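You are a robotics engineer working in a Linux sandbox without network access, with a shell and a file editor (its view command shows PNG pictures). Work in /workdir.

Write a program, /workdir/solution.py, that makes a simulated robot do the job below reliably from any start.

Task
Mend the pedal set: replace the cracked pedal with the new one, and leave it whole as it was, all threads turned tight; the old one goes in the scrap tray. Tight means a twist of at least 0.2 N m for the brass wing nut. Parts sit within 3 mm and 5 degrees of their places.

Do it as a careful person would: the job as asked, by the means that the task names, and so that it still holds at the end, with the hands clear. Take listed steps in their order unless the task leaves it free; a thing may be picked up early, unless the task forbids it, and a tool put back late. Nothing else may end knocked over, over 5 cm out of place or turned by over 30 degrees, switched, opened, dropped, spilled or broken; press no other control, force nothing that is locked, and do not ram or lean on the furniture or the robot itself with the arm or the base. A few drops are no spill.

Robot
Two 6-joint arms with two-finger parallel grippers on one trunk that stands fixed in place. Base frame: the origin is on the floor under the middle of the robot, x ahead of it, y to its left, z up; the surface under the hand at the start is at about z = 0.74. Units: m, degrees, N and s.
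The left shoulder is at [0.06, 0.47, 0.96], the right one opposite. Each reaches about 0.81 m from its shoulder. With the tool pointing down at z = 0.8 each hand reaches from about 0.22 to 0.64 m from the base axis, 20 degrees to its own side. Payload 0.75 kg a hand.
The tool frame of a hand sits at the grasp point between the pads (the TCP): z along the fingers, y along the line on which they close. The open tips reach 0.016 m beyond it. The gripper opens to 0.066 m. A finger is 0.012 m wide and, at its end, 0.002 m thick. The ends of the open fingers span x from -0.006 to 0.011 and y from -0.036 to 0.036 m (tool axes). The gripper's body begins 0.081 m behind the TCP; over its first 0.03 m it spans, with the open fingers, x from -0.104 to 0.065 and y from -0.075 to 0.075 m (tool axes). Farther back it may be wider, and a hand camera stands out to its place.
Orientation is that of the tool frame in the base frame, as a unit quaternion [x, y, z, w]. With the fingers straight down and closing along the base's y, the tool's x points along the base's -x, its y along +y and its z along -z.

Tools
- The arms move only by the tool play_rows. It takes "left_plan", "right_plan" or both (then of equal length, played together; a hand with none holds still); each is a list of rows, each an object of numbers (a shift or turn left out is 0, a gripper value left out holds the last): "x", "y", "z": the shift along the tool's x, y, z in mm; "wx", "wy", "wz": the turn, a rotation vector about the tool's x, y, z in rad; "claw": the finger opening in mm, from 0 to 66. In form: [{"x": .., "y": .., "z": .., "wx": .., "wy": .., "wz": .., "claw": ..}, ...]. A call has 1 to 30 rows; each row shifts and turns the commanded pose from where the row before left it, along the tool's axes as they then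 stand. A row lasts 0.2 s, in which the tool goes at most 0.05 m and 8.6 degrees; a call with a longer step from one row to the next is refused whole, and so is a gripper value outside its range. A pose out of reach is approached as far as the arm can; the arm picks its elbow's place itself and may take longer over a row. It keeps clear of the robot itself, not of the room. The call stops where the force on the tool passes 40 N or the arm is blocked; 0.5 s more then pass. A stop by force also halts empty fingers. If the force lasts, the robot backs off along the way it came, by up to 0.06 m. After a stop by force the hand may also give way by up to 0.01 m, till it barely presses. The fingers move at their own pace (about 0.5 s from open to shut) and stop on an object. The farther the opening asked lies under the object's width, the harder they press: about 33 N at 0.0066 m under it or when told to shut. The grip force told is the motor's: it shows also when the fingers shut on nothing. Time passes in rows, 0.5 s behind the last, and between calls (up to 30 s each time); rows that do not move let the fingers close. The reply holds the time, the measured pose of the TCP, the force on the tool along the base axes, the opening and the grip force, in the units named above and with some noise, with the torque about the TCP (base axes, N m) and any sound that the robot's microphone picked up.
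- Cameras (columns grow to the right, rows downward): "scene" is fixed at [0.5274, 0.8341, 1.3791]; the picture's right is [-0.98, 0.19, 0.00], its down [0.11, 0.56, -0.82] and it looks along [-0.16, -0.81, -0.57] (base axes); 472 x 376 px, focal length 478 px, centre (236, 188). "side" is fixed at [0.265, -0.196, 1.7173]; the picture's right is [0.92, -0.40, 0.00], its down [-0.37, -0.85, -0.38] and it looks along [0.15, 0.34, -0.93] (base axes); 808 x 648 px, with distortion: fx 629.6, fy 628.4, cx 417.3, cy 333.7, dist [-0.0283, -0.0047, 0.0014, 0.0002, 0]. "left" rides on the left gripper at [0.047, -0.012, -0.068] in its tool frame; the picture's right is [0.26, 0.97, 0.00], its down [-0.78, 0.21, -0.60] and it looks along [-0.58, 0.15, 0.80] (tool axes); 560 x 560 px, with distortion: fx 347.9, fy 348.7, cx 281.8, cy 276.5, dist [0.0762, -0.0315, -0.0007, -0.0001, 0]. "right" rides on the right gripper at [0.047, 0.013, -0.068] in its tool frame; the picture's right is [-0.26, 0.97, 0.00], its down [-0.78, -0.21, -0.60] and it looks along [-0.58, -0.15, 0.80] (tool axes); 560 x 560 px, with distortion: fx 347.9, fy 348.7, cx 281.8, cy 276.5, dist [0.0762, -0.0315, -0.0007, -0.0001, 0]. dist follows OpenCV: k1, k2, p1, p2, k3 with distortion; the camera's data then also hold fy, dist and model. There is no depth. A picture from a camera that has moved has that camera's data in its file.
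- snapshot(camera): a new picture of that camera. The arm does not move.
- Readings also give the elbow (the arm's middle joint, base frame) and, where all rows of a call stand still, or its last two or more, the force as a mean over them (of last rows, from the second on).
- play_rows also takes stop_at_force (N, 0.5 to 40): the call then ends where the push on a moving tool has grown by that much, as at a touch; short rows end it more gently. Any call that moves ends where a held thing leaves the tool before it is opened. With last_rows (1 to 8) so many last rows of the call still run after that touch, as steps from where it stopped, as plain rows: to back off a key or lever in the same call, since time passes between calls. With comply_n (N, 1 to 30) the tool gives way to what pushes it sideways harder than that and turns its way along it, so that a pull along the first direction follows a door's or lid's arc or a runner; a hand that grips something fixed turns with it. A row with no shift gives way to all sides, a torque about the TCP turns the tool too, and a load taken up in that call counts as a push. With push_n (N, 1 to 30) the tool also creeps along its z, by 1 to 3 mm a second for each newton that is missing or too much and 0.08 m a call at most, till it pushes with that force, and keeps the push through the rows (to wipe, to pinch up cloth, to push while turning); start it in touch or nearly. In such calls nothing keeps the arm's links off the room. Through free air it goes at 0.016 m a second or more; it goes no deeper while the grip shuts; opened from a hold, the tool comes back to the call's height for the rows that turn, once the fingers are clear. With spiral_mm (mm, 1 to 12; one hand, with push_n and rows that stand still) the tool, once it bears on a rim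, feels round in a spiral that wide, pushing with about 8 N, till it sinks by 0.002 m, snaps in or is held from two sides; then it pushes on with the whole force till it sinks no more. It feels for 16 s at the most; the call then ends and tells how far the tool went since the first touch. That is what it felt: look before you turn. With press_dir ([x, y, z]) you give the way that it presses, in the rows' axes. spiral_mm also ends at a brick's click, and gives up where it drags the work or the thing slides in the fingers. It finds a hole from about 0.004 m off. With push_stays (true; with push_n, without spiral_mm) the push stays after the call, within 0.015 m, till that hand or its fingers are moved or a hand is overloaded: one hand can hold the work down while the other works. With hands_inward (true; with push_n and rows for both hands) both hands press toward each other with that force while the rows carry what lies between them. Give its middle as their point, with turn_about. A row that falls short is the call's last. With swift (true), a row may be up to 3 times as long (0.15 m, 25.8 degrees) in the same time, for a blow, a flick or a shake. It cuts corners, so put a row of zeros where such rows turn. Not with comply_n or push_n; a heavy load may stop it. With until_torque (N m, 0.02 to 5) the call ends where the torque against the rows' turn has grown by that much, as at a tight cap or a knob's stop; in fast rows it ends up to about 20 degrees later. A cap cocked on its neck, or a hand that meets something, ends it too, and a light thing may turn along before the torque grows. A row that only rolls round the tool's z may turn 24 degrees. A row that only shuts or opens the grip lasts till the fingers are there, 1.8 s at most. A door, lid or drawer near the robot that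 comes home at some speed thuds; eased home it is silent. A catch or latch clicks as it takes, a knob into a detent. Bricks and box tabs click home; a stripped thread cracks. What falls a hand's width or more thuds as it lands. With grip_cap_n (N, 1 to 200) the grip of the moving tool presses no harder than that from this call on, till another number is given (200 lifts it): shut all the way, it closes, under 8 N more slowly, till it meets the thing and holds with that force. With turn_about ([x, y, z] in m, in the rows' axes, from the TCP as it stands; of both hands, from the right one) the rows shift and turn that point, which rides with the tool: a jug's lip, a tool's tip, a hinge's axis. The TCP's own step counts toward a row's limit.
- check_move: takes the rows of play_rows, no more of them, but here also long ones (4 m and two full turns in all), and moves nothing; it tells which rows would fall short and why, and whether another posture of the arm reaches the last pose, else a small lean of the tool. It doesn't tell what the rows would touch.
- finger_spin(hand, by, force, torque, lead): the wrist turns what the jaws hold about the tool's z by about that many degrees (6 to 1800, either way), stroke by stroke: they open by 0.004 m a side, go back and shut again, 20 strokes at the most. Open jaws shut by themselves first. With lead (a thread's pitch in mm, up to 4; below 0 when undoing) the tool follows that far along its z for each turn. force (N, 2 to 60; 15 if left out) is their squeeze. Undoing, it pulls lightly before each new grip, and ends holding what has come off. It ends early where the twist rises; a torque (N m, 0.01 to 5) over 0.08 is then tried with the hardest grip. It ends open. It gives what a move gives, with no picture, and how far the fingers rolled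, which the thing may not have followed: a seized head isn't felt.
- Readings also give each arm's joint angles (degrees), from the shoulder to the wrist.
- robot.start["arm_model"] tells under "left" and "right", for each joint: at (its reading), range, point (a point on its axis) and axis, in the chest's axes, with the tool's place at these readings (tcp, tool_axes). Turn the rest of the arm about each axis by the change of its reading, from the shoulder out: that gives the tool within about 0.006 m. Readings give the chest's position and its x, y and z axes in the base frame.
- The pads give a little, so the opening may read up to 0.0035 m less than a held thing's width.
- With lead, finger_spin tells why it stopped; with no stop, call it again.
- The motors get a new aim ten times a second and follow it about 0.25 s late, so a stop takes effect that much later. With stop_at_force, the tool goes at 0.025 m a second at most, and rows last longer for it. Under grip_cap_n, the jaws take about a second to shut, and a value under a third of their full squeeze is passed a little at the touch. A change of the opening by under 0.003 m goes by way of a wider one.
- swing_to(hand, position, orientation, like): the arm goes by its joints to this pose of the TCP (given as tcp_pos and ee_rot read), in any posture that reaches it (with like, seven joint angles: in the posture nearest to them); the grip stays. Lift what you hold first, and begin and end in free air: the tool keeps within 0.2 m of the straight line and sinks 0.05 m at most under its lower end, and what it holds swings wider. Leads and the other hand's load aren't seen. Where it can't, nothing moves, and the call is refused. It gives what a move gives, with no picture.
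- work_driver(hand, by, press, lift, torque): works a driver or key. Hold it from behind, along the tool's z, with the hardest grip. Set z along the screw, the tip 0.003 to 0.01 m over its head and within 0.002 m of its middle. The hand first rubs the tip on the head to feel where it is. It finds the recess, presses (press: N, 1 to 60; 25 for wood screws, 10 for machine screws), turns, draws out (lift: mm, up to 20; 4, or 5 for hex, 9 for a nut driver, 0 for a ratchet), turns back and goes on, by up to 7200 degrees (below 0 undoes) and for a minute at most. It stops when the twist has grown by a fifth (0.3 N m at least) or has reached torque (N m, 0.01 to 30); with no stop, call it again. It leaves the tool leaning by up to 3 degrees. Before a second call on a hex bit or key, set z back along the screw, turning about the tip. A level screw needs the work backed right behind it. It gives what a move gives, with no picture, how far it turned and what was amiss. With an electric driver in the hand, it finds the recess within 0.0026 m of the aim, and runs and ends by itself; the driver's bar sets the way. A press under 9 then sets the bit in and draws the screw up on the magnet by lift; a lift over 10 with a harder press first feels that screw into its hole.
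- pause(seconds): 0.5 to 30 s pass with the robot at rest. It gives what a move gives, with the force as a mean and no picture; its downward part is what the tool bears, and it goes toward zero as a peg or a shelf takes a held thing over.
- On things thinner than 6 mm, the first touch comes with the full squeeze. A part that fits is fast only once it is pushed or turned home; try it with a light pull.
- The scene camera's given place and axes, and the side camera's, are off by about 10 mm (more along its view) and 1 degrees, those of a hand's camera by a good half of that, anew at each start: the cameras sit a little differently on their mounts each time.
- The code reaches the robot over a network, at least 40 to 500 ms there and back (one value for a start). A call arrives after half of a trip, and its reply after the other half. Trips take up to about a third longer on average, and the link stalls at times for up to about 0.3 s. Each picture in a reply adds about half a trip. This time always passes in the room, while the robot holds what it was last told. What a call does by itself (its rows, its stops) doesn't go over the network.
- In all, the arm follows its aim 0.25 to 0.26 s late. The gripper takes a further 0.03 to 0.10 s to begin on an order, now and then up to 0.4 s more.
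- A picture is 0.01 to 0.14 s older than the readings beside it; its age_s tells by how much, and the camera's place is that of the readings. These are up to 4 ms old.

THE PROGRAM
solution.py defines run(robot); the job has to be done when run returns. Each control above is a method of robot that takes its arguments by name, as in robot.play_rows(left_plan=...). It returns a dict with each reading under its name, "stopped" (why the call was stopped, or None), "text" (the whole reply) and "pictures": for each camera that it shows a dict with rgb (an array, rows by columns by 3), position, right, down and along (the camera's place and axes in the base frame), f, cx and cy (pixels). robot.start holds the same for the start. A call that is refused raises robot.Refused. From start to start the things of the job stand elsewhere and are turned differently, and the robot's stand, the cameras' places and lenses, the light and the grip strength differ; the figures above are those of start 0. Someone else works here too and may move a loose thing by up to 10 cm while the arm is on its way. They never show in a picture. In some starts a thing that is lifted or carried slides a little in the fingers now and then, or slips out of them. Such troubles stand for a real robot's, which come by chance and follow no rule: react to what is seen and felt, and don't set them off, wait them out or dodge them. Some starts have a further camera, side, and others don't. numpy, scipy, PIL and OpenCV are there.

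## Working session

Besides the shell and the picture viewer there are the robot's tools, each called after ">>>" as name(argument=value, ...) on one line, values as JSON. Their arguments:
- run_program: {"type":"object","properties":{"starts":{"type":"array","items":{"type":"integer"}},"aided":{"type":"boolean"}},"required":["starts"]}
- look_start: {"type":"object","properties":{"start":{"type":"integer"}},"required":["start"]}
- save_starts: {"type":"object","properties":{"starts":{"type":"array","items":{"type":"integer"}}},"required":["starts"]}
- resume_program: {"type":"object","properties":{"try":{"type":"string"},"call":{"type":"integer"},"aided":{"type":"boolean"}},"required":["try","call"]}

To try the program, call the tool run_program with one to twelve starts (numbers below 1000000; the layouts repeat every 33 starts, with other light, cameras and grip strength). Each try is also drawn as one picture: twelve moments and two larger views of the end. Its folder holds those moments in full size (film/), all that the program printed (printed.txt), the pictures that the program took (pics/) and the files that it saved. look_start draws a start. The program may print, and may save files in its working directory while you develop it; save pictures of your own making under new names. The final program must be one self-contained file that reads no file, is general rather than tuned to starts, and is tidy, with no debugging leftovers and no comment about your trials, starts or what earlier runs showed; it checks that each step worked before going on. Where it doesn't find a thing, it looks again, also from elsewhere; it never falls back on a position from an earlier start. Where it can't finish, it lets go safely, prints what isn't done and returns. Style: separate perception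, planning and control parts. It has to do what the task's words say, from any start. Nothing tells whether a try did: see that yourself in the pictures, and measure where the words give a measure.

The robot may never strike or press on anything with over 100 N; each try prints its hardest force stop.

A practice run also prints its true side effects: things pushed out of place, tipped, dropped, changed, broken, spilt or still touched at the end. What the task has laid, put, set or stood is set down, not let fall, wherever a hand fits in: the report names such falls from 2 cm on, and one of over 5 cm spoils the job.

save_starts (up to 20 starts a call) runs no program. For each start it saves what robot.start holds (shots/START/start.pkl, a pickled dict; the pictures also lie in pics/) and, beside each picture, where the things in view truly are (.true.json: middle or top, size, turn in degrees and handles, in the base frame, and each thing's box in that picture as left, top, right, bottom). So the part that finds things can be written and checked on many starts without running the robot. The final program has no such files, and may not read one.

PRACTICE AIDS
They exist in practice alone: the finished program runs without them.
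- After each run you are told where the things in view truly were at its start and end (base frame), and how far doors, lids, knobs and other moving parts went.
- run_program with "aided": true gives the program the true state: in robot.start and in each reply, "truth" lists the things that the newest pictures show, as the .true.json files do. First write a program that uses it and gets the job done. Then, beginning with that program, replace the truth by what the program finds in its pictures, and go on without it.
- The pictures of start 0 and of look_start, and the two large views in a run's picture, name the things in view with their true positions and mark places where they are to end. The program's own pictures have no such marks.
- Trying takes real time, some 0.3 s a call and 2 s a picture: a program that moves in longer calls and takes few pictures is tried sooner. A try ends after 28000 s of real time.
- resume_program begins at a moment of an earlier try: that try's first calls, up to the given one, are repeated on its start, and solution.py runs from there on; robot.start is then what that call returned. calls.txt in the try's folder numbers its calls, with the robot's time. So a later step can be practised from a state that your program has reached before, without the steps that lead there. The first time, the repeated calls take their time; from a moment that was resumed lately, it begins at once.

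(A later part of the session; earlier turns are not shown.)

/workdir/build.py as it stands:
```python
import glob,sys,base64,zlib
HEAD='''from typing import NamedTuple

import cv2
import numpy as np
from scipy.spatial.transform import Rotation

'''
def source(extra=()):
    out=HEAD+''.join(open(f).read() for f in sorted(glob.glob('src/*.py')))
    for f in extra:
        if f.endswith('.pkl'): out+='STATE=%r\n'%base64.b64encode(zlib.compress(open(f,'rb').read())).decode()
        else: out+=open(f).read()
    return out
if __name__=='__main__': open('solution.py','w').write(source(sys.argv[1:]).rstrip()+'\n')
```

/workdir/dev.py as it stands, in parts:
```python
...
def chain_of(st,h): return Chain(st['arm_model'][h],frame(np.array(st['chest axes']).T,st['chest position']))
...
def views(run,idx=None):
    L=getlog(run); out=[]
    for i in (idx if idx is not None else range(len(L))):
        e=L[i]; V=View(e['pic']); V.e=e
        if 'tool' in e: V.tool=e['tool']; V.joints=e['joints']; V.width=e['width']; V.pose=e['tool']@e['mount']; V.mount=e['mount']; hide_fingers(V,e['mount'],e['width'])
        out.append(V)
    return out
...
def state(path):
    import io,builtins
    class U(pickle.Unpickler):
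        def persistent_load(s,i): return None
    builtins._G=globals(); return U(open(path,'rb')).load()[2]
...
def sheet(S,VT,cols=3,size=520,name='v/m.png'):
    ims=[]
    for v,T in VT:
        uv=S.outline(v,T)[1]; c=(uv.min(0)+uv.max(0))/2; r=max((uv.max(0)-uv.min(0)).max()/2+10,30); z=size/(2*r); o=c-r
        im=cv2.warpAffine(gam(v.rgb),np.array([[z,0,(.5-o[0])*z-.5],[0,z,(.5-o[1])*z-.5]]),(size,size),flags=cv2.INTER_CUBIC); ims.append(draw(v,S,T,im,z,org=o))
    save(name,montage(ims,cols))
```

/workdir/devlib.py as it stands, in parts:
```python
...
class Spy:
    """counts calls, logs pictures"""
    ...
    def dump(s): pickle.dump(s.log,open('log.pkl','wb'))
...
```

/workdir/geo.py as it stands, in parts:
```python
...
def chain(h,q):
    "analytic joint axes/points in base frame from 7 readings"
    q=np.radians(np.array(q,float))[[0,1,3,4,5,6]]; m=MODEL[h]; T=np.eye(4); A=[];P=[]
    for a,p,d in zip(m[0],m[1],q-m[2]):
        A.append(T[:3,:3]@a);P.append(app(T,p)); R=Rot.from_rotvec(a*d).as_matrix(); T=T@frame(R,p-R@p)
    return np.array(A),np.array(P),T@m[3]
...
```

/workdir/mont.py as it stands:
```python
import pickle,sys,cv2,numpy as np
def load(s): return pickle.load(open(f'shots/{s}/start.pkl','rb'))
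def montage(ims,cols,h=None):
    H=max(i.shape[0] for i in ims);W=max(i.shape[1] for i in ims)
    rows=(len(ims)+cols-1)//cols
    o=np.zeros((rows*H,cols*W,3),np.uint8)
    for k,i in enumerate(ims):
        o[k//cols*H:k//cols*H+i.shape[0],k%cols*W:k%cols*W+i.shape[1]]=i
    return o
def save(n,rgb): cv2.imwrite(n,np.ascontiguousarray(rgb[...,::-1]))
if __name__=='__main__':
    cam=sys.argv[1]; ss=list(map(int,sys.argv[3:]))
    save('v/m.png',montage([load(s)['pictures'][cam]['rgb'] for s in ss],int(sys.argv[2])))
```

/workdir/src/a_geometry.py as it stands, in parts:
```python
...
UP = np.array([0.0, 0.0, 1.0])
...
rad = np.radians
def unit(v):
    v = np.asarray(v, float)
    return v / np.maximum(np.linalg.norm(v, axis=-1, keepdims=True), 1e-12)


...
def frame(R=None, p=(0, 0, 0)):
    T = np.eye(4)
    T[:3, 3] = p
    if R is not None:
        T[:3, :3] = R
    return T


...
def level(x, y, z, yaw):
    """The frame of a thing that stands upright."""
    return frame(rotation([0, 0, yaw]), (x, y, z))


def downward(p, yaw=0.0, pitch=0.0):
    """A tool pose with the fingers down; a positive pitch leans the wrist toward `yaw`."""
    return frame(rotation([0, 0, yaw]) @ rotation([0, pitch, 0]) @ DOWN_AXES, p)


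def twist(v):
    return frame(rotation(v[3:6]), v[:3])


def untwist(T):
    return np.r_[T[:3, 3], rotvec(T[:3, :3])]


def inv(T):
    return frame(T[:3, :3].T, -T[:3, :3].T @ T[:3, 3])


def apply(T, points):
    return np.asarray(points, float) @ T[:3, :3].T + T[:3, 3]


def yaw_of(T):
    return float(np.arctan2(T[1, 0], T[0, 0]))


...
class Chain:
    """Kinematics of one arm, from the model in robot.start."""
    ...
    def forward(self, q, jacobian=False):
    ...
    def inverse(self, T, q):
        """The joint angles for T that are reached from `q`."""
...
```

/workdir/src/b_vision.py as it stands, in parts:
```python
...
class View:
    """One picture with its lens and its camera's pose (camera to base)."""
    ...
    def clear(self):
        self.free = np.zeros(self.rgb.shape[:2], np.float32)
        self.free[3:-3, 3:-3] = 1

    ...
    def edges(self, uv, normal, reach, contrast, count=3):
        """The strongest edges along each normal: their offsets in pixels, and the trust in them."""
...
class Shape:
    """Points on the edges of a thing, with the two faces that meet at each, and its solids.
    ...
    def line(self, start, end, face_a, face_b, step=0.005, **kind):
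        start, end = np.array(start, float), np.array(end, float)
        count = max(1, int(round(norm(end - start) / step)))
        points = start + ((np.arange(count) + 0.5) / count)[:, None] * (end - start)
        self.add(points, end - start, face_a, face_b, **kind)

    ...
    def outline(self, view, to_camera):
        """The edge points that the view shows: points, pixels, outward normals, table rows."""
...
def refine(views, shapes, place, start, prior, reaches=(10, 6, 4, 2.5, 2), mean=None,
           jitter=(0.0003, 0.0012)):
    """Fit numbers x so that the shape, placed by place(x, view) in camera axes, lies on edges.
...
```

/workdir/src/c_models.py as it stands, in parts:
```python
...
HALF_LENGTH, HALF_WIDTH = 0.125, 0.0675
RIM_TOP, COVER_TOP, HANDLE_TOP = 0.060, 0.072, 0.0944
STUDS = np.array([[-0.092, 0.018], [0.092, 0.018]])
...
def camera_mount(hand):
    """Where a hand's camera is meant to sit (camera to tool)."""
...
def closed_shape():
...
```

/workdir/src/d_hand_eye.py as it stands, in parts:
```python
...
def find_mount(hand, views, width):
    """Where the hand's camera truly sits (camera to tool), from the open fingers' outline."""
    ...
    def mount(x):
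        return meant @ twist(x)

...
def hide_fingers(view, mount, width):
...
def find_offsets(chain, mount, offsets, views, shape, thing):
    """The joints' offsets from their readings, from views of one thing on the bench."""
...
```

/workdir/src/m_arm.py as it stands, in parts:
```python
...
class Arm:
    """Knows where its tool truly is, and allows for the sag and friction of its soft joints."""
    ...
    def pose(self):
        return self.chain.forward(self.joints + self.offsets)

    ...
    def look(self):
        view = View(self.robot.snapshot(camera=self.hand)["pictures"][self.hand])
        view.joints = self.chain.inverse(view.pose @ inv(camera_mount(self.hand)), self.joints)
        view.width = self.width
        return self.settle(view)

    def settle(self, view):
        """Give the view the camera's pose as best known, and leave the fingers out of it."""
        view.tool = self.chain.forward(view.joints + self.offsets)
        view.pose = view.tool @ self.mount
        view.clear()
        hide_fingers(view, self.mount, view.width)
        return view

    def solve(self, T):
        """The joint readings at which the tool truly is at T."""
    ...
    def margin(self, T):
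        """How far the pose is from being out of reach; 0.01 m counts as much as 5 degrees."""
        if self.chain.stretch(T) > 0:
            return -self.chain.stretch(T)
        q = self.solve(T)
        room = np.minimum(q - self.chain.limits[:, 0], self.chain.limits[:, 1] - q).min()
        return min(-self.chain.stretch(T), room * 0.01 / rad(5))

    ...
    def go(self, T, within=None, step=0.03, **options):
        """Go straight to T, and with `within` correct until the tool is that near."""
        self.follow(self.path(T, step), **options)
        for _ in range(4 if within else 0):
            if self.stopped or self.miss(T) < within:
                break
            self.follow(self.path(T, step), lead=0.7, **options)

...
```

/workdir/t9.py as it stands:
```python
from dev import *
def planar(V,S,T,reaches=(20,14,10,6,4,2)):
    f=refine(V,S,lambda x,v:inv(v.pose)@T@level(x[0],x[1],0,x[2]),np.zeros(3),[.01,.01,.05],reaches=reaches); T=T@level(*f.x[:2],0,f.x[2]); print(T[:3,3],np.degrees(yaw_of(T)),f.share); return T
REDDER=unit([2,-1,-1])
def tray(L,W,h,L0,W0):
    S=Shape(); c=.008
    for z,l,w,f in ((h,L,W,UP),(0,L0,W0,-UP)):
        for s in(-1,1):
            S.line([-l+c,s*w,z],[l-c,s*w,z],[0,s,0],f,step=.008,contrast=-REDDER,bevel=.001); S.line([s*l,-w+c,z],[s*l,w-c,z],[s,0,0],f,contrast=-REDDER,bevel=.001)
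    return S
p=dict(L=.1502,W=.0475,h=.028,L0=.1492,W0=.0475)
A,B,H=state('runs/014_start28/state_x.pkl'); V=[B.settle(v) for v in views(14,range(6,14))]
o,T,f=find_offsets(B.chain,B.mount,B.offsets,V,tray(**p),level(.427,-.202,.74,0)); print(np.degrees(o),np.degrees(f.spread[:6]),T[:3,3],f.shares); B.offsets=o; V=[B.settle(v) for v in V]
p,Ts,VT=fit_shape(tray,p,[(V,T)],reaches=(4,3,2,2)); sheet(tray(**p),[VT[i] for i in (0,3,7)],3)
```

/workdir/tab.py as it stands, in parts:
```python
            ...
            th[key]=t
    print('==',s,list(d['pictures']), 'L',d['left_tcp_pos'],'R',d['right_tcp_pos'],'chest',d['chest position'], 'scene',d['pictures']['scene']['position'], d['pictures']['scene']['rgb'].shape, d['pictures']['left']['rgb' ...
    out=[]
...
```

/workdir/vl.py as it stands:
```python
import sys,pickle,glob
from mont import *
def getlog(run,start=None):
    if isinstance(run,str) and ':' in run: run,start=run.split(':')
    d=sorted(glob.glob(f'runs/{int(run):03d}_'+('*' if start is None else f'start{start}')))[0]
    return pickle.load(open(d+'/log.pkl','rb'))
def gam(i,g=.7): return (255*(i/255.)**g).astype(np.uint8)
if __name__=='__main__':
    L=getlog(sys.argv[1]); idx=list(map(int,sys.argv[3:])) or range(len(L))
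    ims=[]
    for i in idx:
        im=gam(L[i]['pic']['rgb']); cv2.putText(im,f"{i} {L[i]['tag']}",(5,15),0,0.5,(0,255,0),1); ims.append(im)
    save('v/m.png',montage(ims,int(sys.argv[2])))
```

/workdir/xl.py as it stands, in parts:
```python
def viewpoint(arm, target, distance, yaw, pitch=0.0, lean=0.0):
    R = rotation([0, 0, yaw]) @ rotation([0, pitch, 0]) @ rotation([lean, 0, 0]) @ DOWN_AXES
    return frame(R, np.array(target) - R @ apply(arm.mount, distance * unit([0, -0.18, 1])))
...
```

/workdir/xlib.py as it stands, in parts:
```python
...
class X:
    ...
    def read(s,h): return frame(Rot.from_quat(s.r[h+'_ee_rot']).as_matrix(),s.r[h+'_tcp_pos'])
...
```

View /workdir/v/m.png

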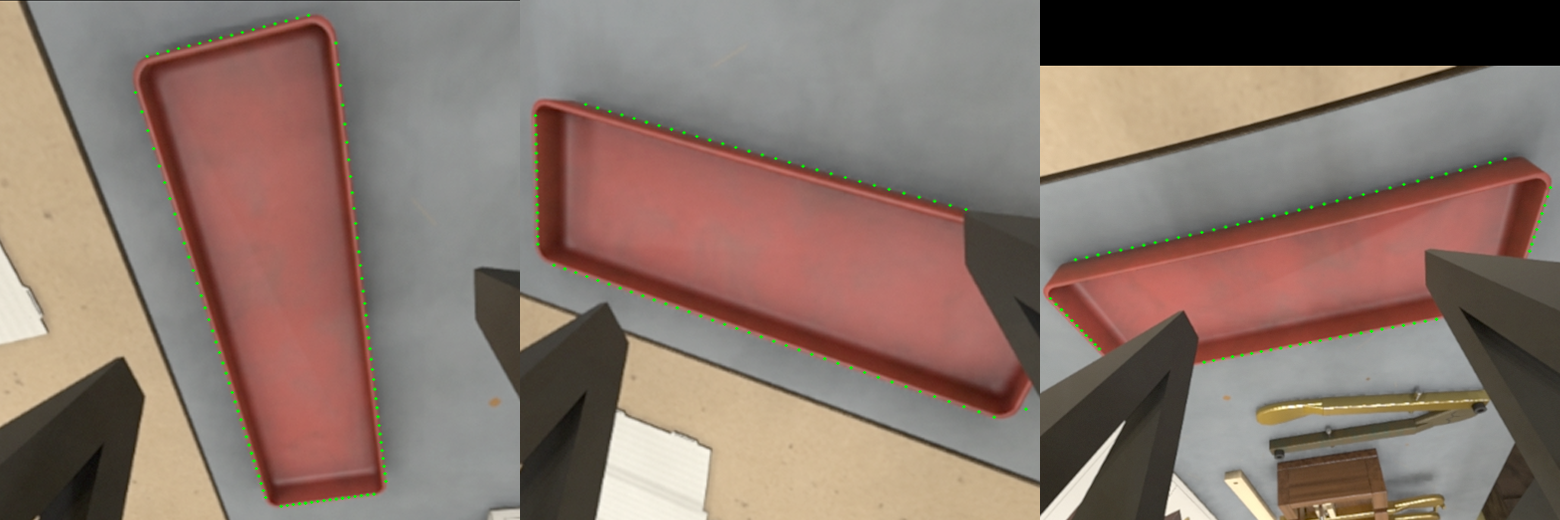

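```bash
cd /workdir && cat > t11.py <<'E'
from dev import *
exec(open('t9.py').read().split("A,B,H=")[0].split("import *")[1])
p=dict(L=.15,W=.0475,h=.028,L0=.15,W0=.0475); S=tray(**p)
A,B,H=state('runs/014_start28/state_x.pkl'); V=[B.settle(v) for v in views(14,range(6,14))]
print(untwist(inv(camera_mount('right'))@B.mount)*1e3); FM,FV=pickle.load(open('fm.pkl','rb')); print(FV[57]*1e3)
o,T,f=find_offsets(B.chain,B.mount,B.offsets,V,S,level(.427,-.202,.74,0))
for mp in (1e-6,.003):
    def place(x,v): return inv(B.chain.forward(v.joints+x[:6])@B.mount@twist(x[9:15]))@level(x[6],x[7],.74,x[8])
    f=refine(V,S,place,np.r_[o,T[:2,3],yaw_of(T),np.zeros(6)],np.r_[rad([.4,.3,.3,1.5,1.5,1.5]),1,1,1,[mp]*3,[mp*4]*3],mean=np.r_[np.zeros(6),T[:2,3],0,np.zeros(6)])
    print(np.degrees(f.x[:6]),f.x[6:9],f.x[9:]*1e3,np.array(f.shares))
    for v in V:
        P=place(f.x,v); g=refine([v],S,lambda x,v:P@twist(x),np.zeros(6),[.01,.01,.01,.01,.01,.03],jitter=(1e-6,1e-6)); print('   ',np.degrees(v.joints).round(),g.x*1e3,'%.2f'%g.share, v.e['pic']['age_s'])
E
python3 t11.py
```

```text
[-2.145 -1.173 -0.346  3.623 -4.759  5.023]
[ 1.887 -1.775  1.55   2.744 -4.311  5.458]
[ 0.    -0.306 -0.088  0.582  0.914 -3.191] [ 0.425 -0.196  0.001] [ 0. -0. -0.  0.  0.  0.] [0.814 0.987 0.962 0.878 1.    1.    0.988 0.697]
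    [48.  9. 94.  0. 77. 47.] [ 0.632  0.124 -1.108  2.006 10.975  0.671] 0.96 0.077
    [ 30.  36.  57.   2. 107. -37.] [-1.754  0.428 -0.954 -0.135 -5.205  3.47 ] 1.00 0.075
    [ 48.  27.  72. -19.  96. -52.] [-0.883 -0.409  0.838  2.249 -9.34   0.973] 1.00 0.086
    [ 31.  54.  26.  18. 111. 104.] [-1.455 -0.502 -0.586  5.717 -4.446 -2.256] 0.91 0.096
    [ 25.  13.  95.  24.  59. 115.] [ 0.075  0.39   0.375  0.161 -4.912 -6.429] 1.00 0.094
    [ 34.  34.  61.  11. 102.  35.] [-0.309 -0.882 -0.895 -3.599 -4.235  0.516] 1.00 0.089
    [ 53.   9. 114. -15.  48.  62.] [-3.493 -0.62   1.104  5.374 -2.971 -0.861] 1.00 0.097
    [ 23.  12. 108.  11.  56. -73.] [ -1.061   1.528  -0.684 -41.972 -14.611  -4.906] 0.95 0.097
[ 0.     0.203 -0.22   0.561  0.96  -2.493] [ 0.424 -0.197 -0.004] [ -1.157  -2.133  -3.917 -11.388   7.674  -4.745] [0.951 1.    0.975 0.902 1.    0.915 0.952 0.697]
    [48.  9. 94.  0. 77. 47.] [ 0.652  0.284 -0.352  1.027  5.938  1.663] 0.98 0.077
    [ 30.  36.  57.   2. 107. -37.] [-0.777  0.289 -0.895  2.63  -3.581  1.151] 1.00 0.075
    [ 48.  27.  72. -19.  96. -52.] [-0.647  0.044  1.029  4.389 -6.479  1.337] 1.00 0.086
    [ 31.  54.  26.  18. 111. 104.] [-0.377 -0.107 -0.694 -4.632 -3.305  1.564] 0.90 0.096
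    [ 25.  13.  95.  24.  59. 115.] [ 0.147  0.283  0.545 -5.628  0.258 -5.167] 1.00 0.094
    [ 34.  34.  61.  11. 102.  35.] [ -1.643  -0.327   0.99    5.02  -17.485   2.059] 1.00 0.089
    [ 53.   9. 114. -15.  48.  62.] [-4.821 -0.377  0.768  2.901 -9.874  0.148] 0.99 0.097
    [ 23.  12. 108.  11.  56. -73.] [ -1.1     0.009  -1.075 -34.407  -7.746  -4.451] 0.95 0.097
```

```bash
cd /workdir && cat > t11.py <<'E'
from dev import *
REDDER=unit([2,-1,-1])
A,B,H=state('runs/014_start28/state_x.pkl'); V=[B.settle(v) for v in views(14,range(6,14))]
for bt,bb in ((.001,.001),(.001,.004),(.001,.006),(.0015,.008),(.0015,.005)):
    S=Shape(); c=.01; l,w=.15,.0475
    for z,f,b in ((.028,UP,bt),(0,-UP,bb)):
        for s in(-1,1):
            S.line([-l+c,s*w,z],[l-c,s*w,z],[0,s,0],f,step=.008,contrast=-REDDER,bevel=b); S.line([s*l,-w+c,z],[s*l,w-c,z],[s,0,0],f,contrast=-REDDER,bevel=b)
    o,T,f=find_offsets(B.chain,B.mount,B.offsets,V,S,level(.427,-.202,.74,0)); print(bt,bb,np.degrees(o),T[:3,3],np.array(f.shares))
    if bb==.006:
        B.offsets=o; V=[B.settle(v) for v in V]; sheet(S,[(V[i],inv(V[i].pose)@T) for i in (0,6,7)],3,620)
        for v in V:
            P=inv(v.pose)@T; _,uv,n,r=S.outline(v,P); off,st=v.edges(uv,n,5,r[:,12:15]); 
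            k=np.round(r[:,6:12]).astype(int); print('  ',[(''.join('-0+'[a+1] for a in u[[0,1,5]]),round(float(np.median(off[(k==u).all(1),0])),1)) for u in np.unique(k,axis=0)])
E
python3 t11.py
```

```text
0.001 0.001 [-0.    -0.234 -0.136  0.585  0.919 -3.209] [ 0.425 -0.196  0.74 ] [0.8   0.974 0.974 0.887 1.    0.935 0.988 0.697]
0.001 0.004 [-0.    -0.126 -0.222  0.549  1.032 -3.28 ] [ 0.425 -0.197  0.74 ] [0.78  0.962 1.    0.875 1.    1.    1.    0.737]
0.001 0.006 [-0.    -0.07  -0.302  0.481  1.16  -3.375] [ 0.424 -0.197  0.74 ] [0.96  0.987 1.    0.887 1.    1.    0.988 0.829]
   [('-0+', -3.7), ('0-+', -0.3), ('0++', 0.3), ('+0+', -1.3)]
   [('-0+', 0.4), ('0--', 0.3), ('0++', -0.3)]
   [('-0+', 0.4), ('0-+', 0.7), ('0++', -0.7), ('+0+', 0.6)]
   [('-0+', -0.7), ('0-+', -2.4), ('0+-', -0.0), ('+0+', -1.7)]
   [('-0+', 0.5), ('0-+', -0.7), ('0++', 0.7), ('+0+', 1.0)]
   [('-0+', 2.3), ('0-+', 0.6), ('0++', -0.9), ('+0+', -0.8)]
   [('0-+', 0.6), ('0++', -0.2), ('+0+', -0.4)]
   [('-0+', -0.7), ('0--', -0.8), ('0++', -1.1), ('+0+', 3.0)]
0.0015 0.008 [-0.     0.052 -0.326  0.353  1.368 -3.491] [ 0.423 -0.199  0.74 ] [0.83  1.    1.    0.887 0.988 1.    0.988 0.855]
0.0015 0.005 [-0.    -0.046 -0.268  0.471  1.125 -3.377] [ 0.424 -0.197  0.74 ] [0.96  0.987 1.    0.9   1.    1.    0.988 0.776]
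```

```bash
cd /workdir && cat > t12.py <<'E'
from dev import *
for e in getlog(14)[4:]:
    h=e['cam']; r=e['r']; T=frame(Rotation.from_quat(r[h+'_ee_rot']).as_matrix(),r[h+'_tcp_pos'])
    print(h,untwist(inv(camera_mount(h))@inv(T)@View(e['pic']).pose)*1e3,np.degrees(e['joints'])-np.array(r[h+'_joint angles'])[Chain.JOINTS],e['pic']['f'],e['pic']['cx'],[t['centre'] for t in e['truth'] if t['name']=='scrap tray'])
E
python3 t12.py; tail -n 20 runs/014_start28/calls.txt | head -20 | tr '\n' ';'
```

```text
left [-0.564  0.157  0.19  -2.317  2.906 -4.467] [ 0.052  0.094 -0.184 -0.115  0.036  0.386] 347.9 281.8 [[0.427, -0.202, 0.754]]
left [ 0.28  -0.134 -0.263  0.46   1.58  -0.893] [-0.055  0.002  0.001 -0.014 -0.036 -0.04 ] 347.9 281.8 [[0.427, -0.202, 0.754]]
right [ 1.586 -0.705 -0.115 -0.887  0.277  1.265] [ 0.25   0.189 -0.331 -0.089  0.114  0.223] 347.9 281.8 [[0.427, -0.202, 0.754]]
right [ 1.36   0.798  0.272  0.962 -0.227 -0.044] [ 0.141  0.077 -0.108 -0.02   0.069  0.101] 347.9 281.8 [[0.427, -0.202, 0.754]]
right [ 0.267  1.054  0.05   1.    -0.368 -1.152] [ 0.207  0.13  -0.191 -0.115  0.135  0.094] 347.9 281.8 [[0.427, -0.202, 0.754]]
right [-0.043 -1.397 -0.729 -1.366 -0.476 -1.232] [ 0.151  0.485 -0.97   0.068  0.485  0.323] 347.9 281.8 [[0.427, -0.202, 0.754]]
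right [-1.138 -0.882  0.137  1.583 -0.002  0.157] [ 0.19  -0.05   0.121 -0.043 -0.202  0.242] 347.9 281.8 [[0.427, -0.202, 0.754]]
right [ 1.473 -0.636 -0.093  0.139  0.016 -2.293] [ 0.148  0.138 -0.312  0.004  0.118  0.082] 347.9 281.8 [[0.427, -0.202, 0.754]]
right [ 0.722 -0.785 -0.469 -1.98   2.211 -1.369] [ 0.228  0.091 -0.098 -0.175  0.051  0.215] 347.9 281.8 [[0.427, -0.202, 0.754]]
right [0.769 0.732 0.845 0.605 0.409 1.136] [ 0.241  0.002 -0.011 -0.035 -0.012  0.22 ] 347.9 281.8 [[0.427, -0.202, 0.754]]
489 636.9 s snapshot;490 640.6 s play_rows;491 642.0 s play_rows;492 642.0 s snapshot;493 645.9 s play_rows;494 646.0 s snapshot;495 648.0 s play_rows;496 648.1 s snapshot;497 653.6 s play_rows;498 655.0 s play_rows;499 655.0 s snapshot;500 656.9 s play_rows;501 657.0 s snapshot;502 660.8 s play_rows;503 660.9 s snapshot;504 663.4 s play_rows;505 663.5 s snapshot;506 668.9 s play_rows;507 669.9 s play_rows;508 670.0 s snapshot;
```

```bash
cd /workdir && cat > t12.py <<'E'
from dev import *
A,B,H=state('runs/014_start28/state_x.pkl')
for e in getlog(13)[-5:]+getlog(14)[4:]:
    h=e['cam']; r=e['r']; T=frame(Rotation.from_quat(r[h+'_ee_rot']).as_matrix(),r[h+'_tcp_pos']); ch=(A if h=='left' else B).chain
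    P=View(e['pic']).pose@inv(camera_mount(h)); q=rad(r[h+'_joint angles'])[Chain.JOINTS]
    print(h,(P[:3,3]-T[:3,3])*1e3,(ch.forward(q)[:3,3]-T[:3,3])*1e3,np.degrees(ch.inverse(T,q)-q),r['chest position'])
for s in range(8):
    st=load(s); o=[]
    for h in('left','right'):
        T=frame(Rotation.from_quat(st[h+'_ee_rot']).as_matrix(),st[h+'_tcp_pos']); P=View(st['pictures'][h]).pose@inv(camera_mount(h)); o+=[(P[:3,3]-T[:3,3])*1e3,(chain_of(st,h).tool[:3,3]-T[:3,3])*1e3]
    print(s,*o)
E
python3 t12.py
```

```text
left [ 0.383  0.236 -0.184] [ 0.234 -0.181 -0.11 ] [ 0.024 -0.063  0.076 -0.08  -0.023  0.001] [-0.0, 0.0, 0.96]
left [0.307 0.329 0.127] [-0.566 -0.331  0.293] [-0.041 -0.014  0.086 -0.077 -0.078 -0.059] [-0.0, 0.0, 0.96]
left [-0.034  0.295 -0.303] [ 0.122 -0.236 -0.333] [ 0.013 -0.085  0.05  -0.1   -0.001  0.187] [-0.0, 0.0, 0.96]
left [0.126 0.243 0.303] [0.133 0.259 0.472] [-0.012  0.039  0.024  0.101 -0.08  -0.017] [-0.0, 0.0, 0.96]
left [0.31  0.224 0.033] [ 0.434  0.284 -0.207] [ 0.014 -0.072  0.095  0.109 -0.065 -0.001] [-0.0, 0.0, 0.96]
left [ 0.458 -0.197  0.129] [ 0.009  0.39  -0.006] [ 0.03   0.063 -0.116  0.009  0.076  0.004] [-0.0, 0.0, 0.96]
left [0.306 0.417 0.025] [-0.13   0.045  0.048] [-0.015  0.007  0.003  0.037 -0.041 -0.12 ] [-0.0, 0.0, 0.96]
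right [-0.169  1.701 -0.291] [ 0.074 -0.164 -0.659] [ 0.059  0.014 -0.148 -0.072  0.18  -0.021] [-0.0, 0.0, 0.96]
right [-0.556  1.428  0.2  ] [-0.159  0.446  0.294] [-0.036 -0.02   0.089 -0.054 -0.071 -0.085] [-0.0, 0.0, 0.96]
right [-0.195  0.97   0.143] [ 0.297 -0.281  0.058] [ 0.082  0.002  0.026 -0.065 -0.002  0.056] [-0.0, 0.0, 0.96]
right [-0.275  1.447  0.128] [ 0.076  0.013 -0.06 ] [-0.004 -0.089  0.16   0.01  -0.089  0.034] [-0.0, 0.0, 0.96]
right [-0.683  1.351 -0.224] [-0.015  0.276  0.   ] [ 0.002 -0.02   0.006 -0.101  0.01   0.124] [-0.0, 0.0, 0.96]
right [-0.277  1.571 -0.226] [-0.16   0.217 -0.56 ] [-0.032 -0.08   0.015 -0.006 -0.016 -0.004] [-0.0, 0.0, 0.96]
right [-0.503  1.075 -0.12 ] [ 0.022 -0.01  -0.061] [ 0.014  0.029 -0.062 -0.003  0.108  0.028] [-0.0, 0.0, 0.96]
right [-0.505  1.252 -0.049] [ 0.137 -0.164 -0.072] [ 0.042 -0.043  0.046 -0.022 -0.058 -0.023] [-0.0, 0.0, 0.96]
0 [ 0.232 -0.075  0.131] [ 0.3 -0.1  0.1] [ 1.087  1.086 -0.232] [ 0.1 -0.1 -0.1]
1 [ 0.145 -0.622  0.257] [ 0.1 -0.   0.2] [ 1.624 -0.099 -0.235] [ 0.2  0.3 -0. ]
2 [-0.296  0.041  0.251] [-0.1 -0.1  0.1] [-0.954 -1.177  0.124] [0.  0.  0.3]
3 [ 0.189 -0.27  -0.08 ] [ 0.2  0.2 -0.1] [ 1.333  1.21  -0.092] [ 0.2  0.1 -0.1]
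4 [ 0.204 -0.154  0.152] [-0.2 -0.2  0.1] [-0.358  2.03  -0.12 ] [0.  0.  0.1]
5 [ 0.789  0.232 -1.59 ] [0.118 0.046 0.   ] [-1.731 -1.206 -0.446] [ 0.016  0.114 -0.1  ]
6 [-0.352  0.179 -0.115] [ 0.  -0.3 -0.2] [-1.882 -0.463 -0.386] [ 0.  -0.2  0. ]
7 [ 0.112 -0.092 -0.045] [ 0.   0.1 -0. ] [ 0.902  1.997 -0.332] [-0.2  0.  -0.1]
```

```bash
cd /workdir && cat > t11.py <<'E'
from dev import *
REDDER=unit([2,-1,-1])
A,B,H=state('runs/014_start28/state_x.pkl'); V=[B.settle(v) for v in views(14,range(6,14))]
for mode in('pic','read'):
  if mode=='read':
    for v in V:
        r=v.e['r']; v.joints=B.chain.inverse(frame(Rotation.from_quat(r['right_ee_rot']).as_matrix(),r['right_tcp_pos']),v.joints)
  for bt,bb in ((.001,.001),(.001,.004)):
    S=Shape(); c=.01; l,w=.15,.0475
    for z,f,b in ((.028,UP,bt),(0,-UP,bb)):
        for s in(-1,1):
            S.line([-l+c,s*w,z],[l-c,s*w,z],[0,s,0],f,step=.008,contrast=-REDDER,bevel=b); S.line([s*l,-w+c,z],[s*l,w-c,z],[s,0,0],f,contrast=-REDDER,bevel=b)
    for base in (1e-6,.02):
      def place(x,v): return inv(B.chain.forward(v.joints+x[:6])@B.mount)@level(x[6],x[7],.74,x[8])@twist(np.r_[0,0,x[9:12],0])
      x0=np.r_[np.zeros(6),.427,-.202,0,0,0,0]
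      f=refine(V,S,place,x0,np.r_[rad([.4,.3,.3,1.5,1.5,1.5]),1,1,1,base/2,base,base],reaches=(26,18,12,8,5,3,2)); print(mode,bt,bb,np.degrees(f.x[:6]),f.x[6:]*1e3,np.array(f.shares))
      R=[]
      for v in V:
            _,uv,n,r=S.outline(v,place(f.x,v)); off,st=v.edges(uv,n,5,r[:,12:15]); k=np.round(r[:,6:12]).astype(int); R+=[np.median(off[(k==u).all(1),0]) for u in np.unique(k,axis=0)]
      print('      rms %.2f max %.1f'%(np.sqrt(np.mean(np.square(R))),np.abs(R).max()))
E
python3 t11.py
```

```text
pic 0.001 0.001 [-0.    -0.234 -0.136  0.585  0.919 -3.209] [ 425.114 -196.087    0.824   -0.       0.      -0.   ] [0.8   0.974 0.974 0.887 1.    0.935 0.988 0.697]
      rms 1.49 max 4.0
pic 0.001 0.001 [-0.    -0.434 -0.14   0.489  0.936 -3.238] [ 425.45  -196.306    1.66     1.44    -8.178   -7.361] [0.91  0.975 1.    0.852 1.    1.    0.988 0.688]
      rms 1.41 max 3.8
pic 0.001 0.004 [-0.    -0.126 -0.222  0.549  1.032 -3.28 ] [ 424.678 -196.596    1.862    0.      -0.      -0.   ] [0.78  0.962 1.    0.875 1.    1.    1.    0.737]
      rms 1.32 max 3.2
pic 0.001 0.004 [-0.    -0.265 -0.104  0.319  1.172 -3.46 ] [ 423.855 -198.723    5.621    0.596  -14.336   -4.429] [0.82  0.987 1.    0.9   1.    1.    0.988 0.724]
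      rms 1.27 max 4.9
read 0.001 0.001 [-0.    -0.257 -0.11   0.546  1.015 -3.301] [ 424.919 -197.947    1.88    -0.       0.      -0.   ] [0.79  0.975 0.987 0.9   1.    0.924 0.988 0.697]
      rms 1.54 max 4.0
read 0.001 0.001 [-0.    -0.338 -0.015  0.313  1.1   -3.432] [ 424.309 -199.886    4.829    0.368  -12.529   -6.464] [0.93  0.975 1.    0.889 1.    1.    0.988 0.697]
      rms 1.39 max 4.0
read 0.001 0.004 [-0.    -0.16  -0.182  0.435  1.165 -3.458] [ 424.162 -198.939    4.676   -0.      -0.      -0.   ] [0.95  0.975 1.    0.9   1.    1.    0.963 0.75 ]
      rms 1.29 max 3.2
read 0.001 0.004 [-0.    -0.171 -0.077  0.264  1.205 -3.545] [ 423.646 -200.728    6.743   -0.353  -17.445   -4.908] [0.9   0.987 1.    0.877 0.988 1.    0.976 0.75 ]
      rms 1.30 max 4.8
```

```bash
cd /workdir && cat > e.py <<'E'
def run(robot):
    R=Spy(robot); A=Arm(R,'left'); B=Arm(R,'right'); rng=np.random.default_rng(1)
    try:
        A.go(downward([.3,.55,1.0]))
        for name,z,n in (('housing cover',.79,22),('brass scrap',.75,12)):
            t=R.truth[name][0]; c=[*t.get('centre',t.get('top'))[:2],z]; R.tag=name; k=0; P=[]
            while len(P)<n:
                T=viewpoint(B,c,rng.uniform(.2,.33),rng.uniform(-2.5,2.5),rng.uniform(-.35,.45),rng.uniform(-.3,.3))
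                if B.margin(T)>.012 and T[2,3]>.89 and apply(T,[0,0,-.1])[0]<.53 and T[2,2]<-.85: P.append(T)
            for T in sorted(P,key=lambda T:B.solve(T)[5]): B.go(T,step=.04); B.look()
    finally: R.dump()
E
python3 build.py xl.py devlib.py e.py
```

```text
(no output)
```

>>> run_program(starts=[6,24], aided=true)

```text
start 6: the program ran to its end; ended at 77 s after 72 calls; force stops 0; side effects: none; picture: runs/015_start6/film.png
truly, at the start (base frame, m): pedal housing middle [0.449, 0.031, 0.783], turned -120.0 degrees; left pedal middle [0.456, 0.103, 0.779], turned -120.0 degrees; middle pedal middle [0.423, 0.045, 0.779], turned -120.0 degrees; new pedal middle [0.47, -0.21, 0.75], turned -106.0 degrees; housing cover middle [0.45, 0.03, 0.815], turned -120.0 degrees; brass wing nut middle [0.511, 0.102, 0.822], turned -120.0 degrees; brass wing nut middle [0.42, -0.058, 0.822], turned -120.0 degrees; cracked pedal middle [0.391, -0.012, 0.779], turned -120.0 degrees; brass scrap top [0.477, -0.352, 0.744], turned -90.0 degrees; scrap tray middle [0.477, -0.352, 0.754], turned -90.0 degrees; felt hammer head middle [0.389, 0.415, 0.779], turned -90.0 degrees
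truly, at the end (base frame, m): pedal housing middle [0.449, 0.031, 0.783], turned -120.0 degrees; left pedal middle [0.456, 0.103, 0.779], turned -120.0 degrees; middle pedal middle [0.423, 0.045, 0.779], turned -120.0 degrees; new pedal middle [0.47, -0.21, 0.75], turned -106.0 degrees; housing cover middle [0.45, 0.03, 0.815], turned -120.0 degrees; brass wing nut middle [0.511, 0.102, 0.822], turned -120.0 degrees; brass wing nut middle [0.42, -0.058, 0.822], turned -120.0 degrees; cracked pedal middle [0.391, -0.012, 0.779], turned -120.0 degrees; brass scrap top [0.477, -0.352, 0.744], turned -90.0 degrees; scrap tray middle [0.477, -0.352, 0.754], turned -90.0 degrees; felt hammer head middle [0.389, 0.543, 0.779], turned -90.0 degrees; felt hammer head middle [0.389, 0.511, 0.779], turned -90.0 degrees; felt hammer head middle [0.389, 0.479, 0.779], turned -90.0 degrees; felt hammer head middle [0.389, 0.447, 0.779], turned -90.0 degrees; head rack middle [0.385, 0.495, 0.761], turned -90.0 degrees; felt hammer head middle [0.389, 0.415, 0.779], turned -90.0 degrees
truly, parts that move: white mailer left inner wall turns from 90 (shut) to 0 (open) degrees: 0 at the start, 0 to 0 on the way, 0 at the end; white mailer left wall top turns from 90 (shut) to 0 (open) degrees: 0 at the start, 0 to 0 on the way, 0 at the end; white mailer left back ear turns from 90 (shut) to 0 (open) degrees: 0 at the start, 0 to 0 on the way, 0 at the end; white mailer left outer wall turns from 90 (shut) to 0 (open) degrees: -0 at the start, -0 to -0 on the way, -0 at the end

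start 24: the program ran to its end; ended at 80 s after 70 calls; force stops 0; side effects: none; picture: runs/015_start24/film.png
truly, at the start (base frame, m): pedal housing middle [0.438, 0.034, 0.783], turned -84.0 degrees; left pedal middle [0.402, 0.097, 0.779], turned -84.0 degrees; middle pedal middle [0.409, 0.031, 0.779], turned -84.0 degrees; new pedal middle [0.612, -0.03, 0.75], turned 11.0 degrees; housing cover middle [0.439, 0.034, 0.815], turned -84.0 degrees; brass wing nut middle [0.447, 0.128, 0.822], turned -84.0 degrees; brass wing nut middle [0.466, -0.055, 0.822], turned -84.0 degrees; cracked pedal middle [0.416, -0.035, 0.779], turned -84.0 degrees; brass scrap top [0.477, -0.252, 0.744], turned -90.0 degrees; scrap tray middle [0.477, -0.252, 0.754], turned -90.0 degrees; white mailer left inner wall middle [0.405, -0.443, 0.741], turned to 0.0 degrees (shut 90.0, open 0.0); white mailer left wall top middle [0.405, -0.475, 0.741], turned to 0.0 degrees (shut 90.0, open 0.0)
truly, at the end (base frame, m): pedal housing middle [0.438, 0.034, 0.783], turned -84.0 degrees; left pedal middle [0.402, 0.097, 0.779], turned -84.0 degrees; middle pedal middle [0.409, 0.031, 0.779], turned -84.0 degrees; new pedal middle [0.612, -0.03, 0.75], turned 11.0 degrees; housing cover middle [0.439, 0.034, 0.815], turned -84.0 degrees; brass wing nut middle [0.447, 0.128, 0.822], turned -84.0 degrees; brass wing nut middle [0.466, -0.055, 0.822], turned -84.0 degrees; cracked pedal middle [0.416, -0.035, 0.779], turned -84.0 degrees; brass scrap top [0.477, -0.252, 0.744], turned -90.0 degrees; scrap tray middle [0.477, -0.252, 0.754], turned -90.0 degrees; felt hammer head middle [0.388, 0.547, 0.779], turned -90.0 degrees; felt hammer head middle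 [0.388, 0.579, 0.779], turned -90.0 degrees; felt hammer head middle [0.388, 0.515, 0.779], turned -90.0 degrees; head rack middle [0.384, 0.595, 0.761], turned -90.0 degrees; hammer rest rail middle [0.482, 0.442, 0.748], turned -1.0 degrees; white mailer left inner wall middle [0.405, -0.443, 0.741], turned to 0.0 degrees (shut 90.0, open 0.0)
truly, parts that move: white mailer left inner wall turns from 90 (shut) to 0 (open) degrees: 0 at the start, 0 to 0 on the way, 0 at the end; white mailer left wall top turns from 90 (shut) to 0 (open) degrees: 0 at the start, 0 to 0 on the way, 0 at the end; white mailer left back ear turns from 90 (shut) to 0 (open) degrees: 0 at the start, 0 to 0 on the way, 0 at the end; white mailer left outer wall turns from 90 (shut) to 0 (open) degrees: -0 at the start, -0 to -0 on the way, -0 at the end
```

```bash
cd /workdir && sed -i 's/^RIM_TOP, COVER_TOP, HANDLE_TOP = 0.060/RIM_TOP, COVER_TOP, HANDLE_TOP = 0.056/' src/c_models.py && cat > t13.py <<'E'
from dev import *
REDDER=unit([2,-1,-1])
def tray(bt=.001,bb=.003,l=.15,w=.0475):
    S=Shape(); c=.01
    for z,f,b in ((.028,UP,bt),(0,-UP,bb)):
        for s in(-1,1):
            S.line([-l+c,s*w,z],[l-c,s*w,z],[0,s,0],f,step=.008,contrast=-REDDER,bevel=b); S.line([s*l,-w+c,z],[s*l,w-c,z],[s,0,0],f,contrast=-REDDER,bevel=b)
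    return S
def prep(run,s,h='right'):
    L=getlog(f'{run}:{s}'); st=load(s); ch=chain_of(st,h); Vs=[View(e['pic']) for e in L]; M,f=find_mount(h,Vs[::4],.066); print('mount share',f.share)
    for e,V in zip(L,Vs):
        r=e['r']; V.e=e; V.q={'pic':e['joints'],'read':ch.inverse(frame(Rotation.from_quat(r[h+'_ee_rot']).as_matrix(),r[h+'_tcp_pos']),e['joints'])}; V.clear(); hide_fingers(V,M,.066)
    return ch,M,Vs,L
if __name__=='__main__':
  for s in (6,24):
    ch,M,Vs,L=prep(15,s)
    tr=[t for e in L for t in e['truth'] if t['name']=='housing cover'][0]; x0=[*tr['centre'][:2],rad(tr['yaw'])]
    print('pic-read',np.degrees(np.mean([V.q['pic']-V.q['read'] for V in Vs],0)))
    for mode in ('read','pic'):
        def place(x,V): return inv(ch.forward(V.q[mode]+x[:6])@M)@level(x[6],x[7],.74,x[8])
        f=refine(Vs[:22],closed_shape(),place,np.r_[np.zeros(6),x0],np.r_[rad([.4,.3,.3,1.5,1.5,1.5]),.02,.02,.05],reaches=(30,24,16,10,6,4,2.5,2)); res=[]
        for V in Vs[:22]:
            T=place(f.x,V); g=refine([V],closed_shape(),lambda x,V:T@twist(x),np.zeros(6),[.01]*3+[.03]*3,reaches=(4,2.5,2),jitter=(1e-6,1e-6)); res.append(g.x)
        print(s,mode,np.degrees(f.x[:6]),(f.x[6:]-x0)*1e3,'share %.2f'%f.share,'res',np.median(np.abs(res),0)*1.48e3)
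    tr=[t for e in L for t in e['truth'] if t['name']=='scrap tray'][0]; x0=[*tr['centre'][:2],rad(tr['yaw']+90)]
    g=refine(Vs[22:],tray(),place,np.r_[np.zeros(6),x0],np.r_[rad([.4,.3,.3,1.5,1.5,1.5]),.02,.02,.05],reaches=(30,24,16,10,6,4,2.5,2))
    print('tray',np.degrees(g.x[:6]),(g.x[6:]-x0)*1e3,np.array(g.shares))
E
python3 t13.py
```

```text
mount share 0.9634317862165963
pic-read [ 0.077 -0.4    0.735  0.064 -0.307  0.068]
6 read [ 0.005  0.248 -0.568  0.454 -0.653 -2.965] [4.879 2.173 5.815] share 0.92 res [0.353 0.305 0.286 2.319 1.884 1.713]
6 pic [-0.003  0.351 -0.792  0.385 -0.534 -3.064] [3.128 1.971 7.434] share 0.92 res [0.153 0.548 0.266 2.927 1.389 1.06 ]
tray [-0.004  0.421 -1.063  0.324 -0.422 -3.333] [5.242 0.934 4.808] [0.584 0.988 0.647 0.711 1.    0.952 0.935 1.    1.    0.978 0.66  0.976]
mount share 0.946236559139785
pic-read [ 0.142 -0.219  0.408 -0.017 -0.15   0.19 ]
24 read [-3.067 -0.158  0.395  0.906  1.685 -2.508] [ 17.411 -16.397 -45.307] share 0.89 res [0.478 0.512 0.239 1.47  0.96  1.065]
24 pic [-0.578 -0.011  0.106  0.892  1.8   -2.558] [-5.388  0.948 -1.45 ] share 0.90 res [0.264 0.548 0.213 2.589 1.772 0.845]
tray [ 0.008 -0.077 -0.061  0.943  1.818 -2.425] [-7.814  4.529  6.085] [0.522 1.    0.702 0.968 0.927 1.    0.973 1.    0.924 0.632 0.824 0.924]
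```

```bash
cd /workdir && cat > t14.py <<'E'
from t13 import *
obs=[]
for s in (6,24):
    ch,M,Vs,L=prep(15,s); mode='pic'
    tr=[t for e in L for t in e['truth'] if t['name']=='housing cover'][0]; x0=[*tr['centre'][:2],rad(tr['yaw'])]
    def place(x,V): return inv(ch.forward(V.q[mode]+x[:6])@M)@level(x[6],x[7],.74,x[8])
    f=refine(Vs[:22],closed_shape(),place,np.r_[np.zeros(6),x0],np.r_[rad([1e-4,.3,.3,1.5,1.5,2.5]),.02,.02,.05],reaches=(30,24,16,10,6,4,2.5,2))
    for V in Vs: V.pose=ch.forward(V.q[mode]+f.x[:6])@M
    tr=[t for e in L for t in e['truth'] if t['name']=='scrap tray'][0]; T=level(*tr['centre'][:2],.74,rad(tr['yaw']+90))
    g=refine(Vs[22:],tray(),lambda x,v:inv(v.pose)@T@level(x[0],x[1],0,x[2]),np.zeros(3),[.01,.01,.05],reaches=(20,12,8,4)); T=T@level(*g.x[:2],0,g.x[2]); obs.append((Vs[22:],T))
    for v in Vs[22:]:
        _,uv,n,r=tray().outline(v,inv(v.pose)@T); off,st=v.edges(uv,n,8,r[:,12:15]); k=np.round(r[:,6:12]).astype(int); print('  ',apply(inv(T),v.pose[:3,3]).round(2),[(''.join('-0+'[a+1] for a in u[[0,1,5]]),round(float(np.median(off[(k==u).all(1),0])),1)) for u in np.unique(k,axis=0)])
sheet(tray(),[(obs[0][0][i],inv(obs[0][0][i].pose)@obs[0][1]) for i in (0,2)],2,800)
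E
python3 t14.py
```

```text
mount share 0.9634317862165963
   [ 0.01 -0.18  0.21] [('0--', -1.0), ('0++', -2.5), ('+0+', 0.7)]
   [ 0.03 -0.03  0.29] [('-0+', -0.9), ('0-+', 0.5), ('0++', -0.7), ('+0+', 1.1)]
   [-0.09 -0.12  0.29] [('-0+', 0.5), ('0--', -0.6), ('0++', -2.1), ('+0+', -1.2)]
   [-0.09 -0.1   0.23] [('-0+', -0.1), ('0--', -0.4), ('0++', -2.5), ('+0+', -1.5)]
   [-0.   -0.01  0.24] [('-0+', -1.5), ('0-+', 0.0), ('0++', -0.6)]
   [-0.08 -0.01  0.29] [('-0+', -0.4), ('0-+', 0.1), ('0++', -0.3)]
   [-0.11 -0.05  0.22] [('0-+', -0.1), ('0++', -0.6), ('+0+', -1.8)]
   [-0.04 -0.04  0.23] [('0-+', 0.1), ('0++', -1.1), ('+0+', -0.8)]
   [-0.07  0.06  0.26] [('-0+', 1.4), ('0-+', 0.8), ('0+-', -1.1), ('+0+', -2.3)]
   [-0.03  0.07  0.29] [('-0+', 0.7), ('0-+', -0.1), ('0+-', -0.4), ('+0+', -0.6)]
   [-0.12  0.17  0.25] [('-0+', 0.7), ('0-+', -2.1), ('0+-', -0.6), ('+0+', -1.4)]
   [0.02 0.05 0.32] [('-0+', -2.3), ('0-+', -0.7), ('0+-', 0.9), ('+0+', 0.0)]
mount share 0.946236559139785
   [ 0.01 -0.16  0.2 ] [('0--', 0.4), ('0++', -4.1), ('+0+', -2.1)]
   [ 0.03 -0.02  0.27] [('-0+', -1.9), ('0-+', -0.4), ('0++', -0.4), ('+0+', 0.6)]
   [-0.08 -0.11  0.28] [('-0+', -0.3), ('0--', -0.6), ('0++', -2.8), ('+0+', -2.3)]
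   [ 0.01 -0.    0.23] [('-0+', -2.0), ('0-+', -0.7), ('0++', -0.1), ('+0+', -0.6)]
   [-0.07 -0.01  0.28] [('-0+', -0.3), ('0-+', 0.2), ('0++', -0.4), ('+0+', -3.0)]
   [-0.02 -0.04  0.22] [('0-+', -1.0), ('0++', -0.8), ('+0+', -1.5)]
   [-0.1  -0.04  0.21] [('0-+', -0.3), ('0++', -1.0), ('+0+', -2.6)]
   [-0.06  0.05  0.25] [('0-+', 0.1), ('0++', -0.4), ('+0+', -2.1)]
   [-0.14  0.03  0.24] [('-0+', -4.9), ('0-+', -1.1), ('0++', 0.9), ('+0+', -1.2)]
   [-0.1   0.16  0.24] [('-0+', -0.3), ('0-+', -2.9), ('0+-', -0.2), ('+0+', -2.0)]
   [-0.01  0.06  0.28] [('-0+', -0.7), ('0-+', -0.4), ('0+-', -0.6), ('+0+', -0.6)]
   [0.02 0.04 0.3 ] [('-0+', -3.2), ('0-+', 0.2), ('0++', -0.8), ('+0+', 0.1)]
```

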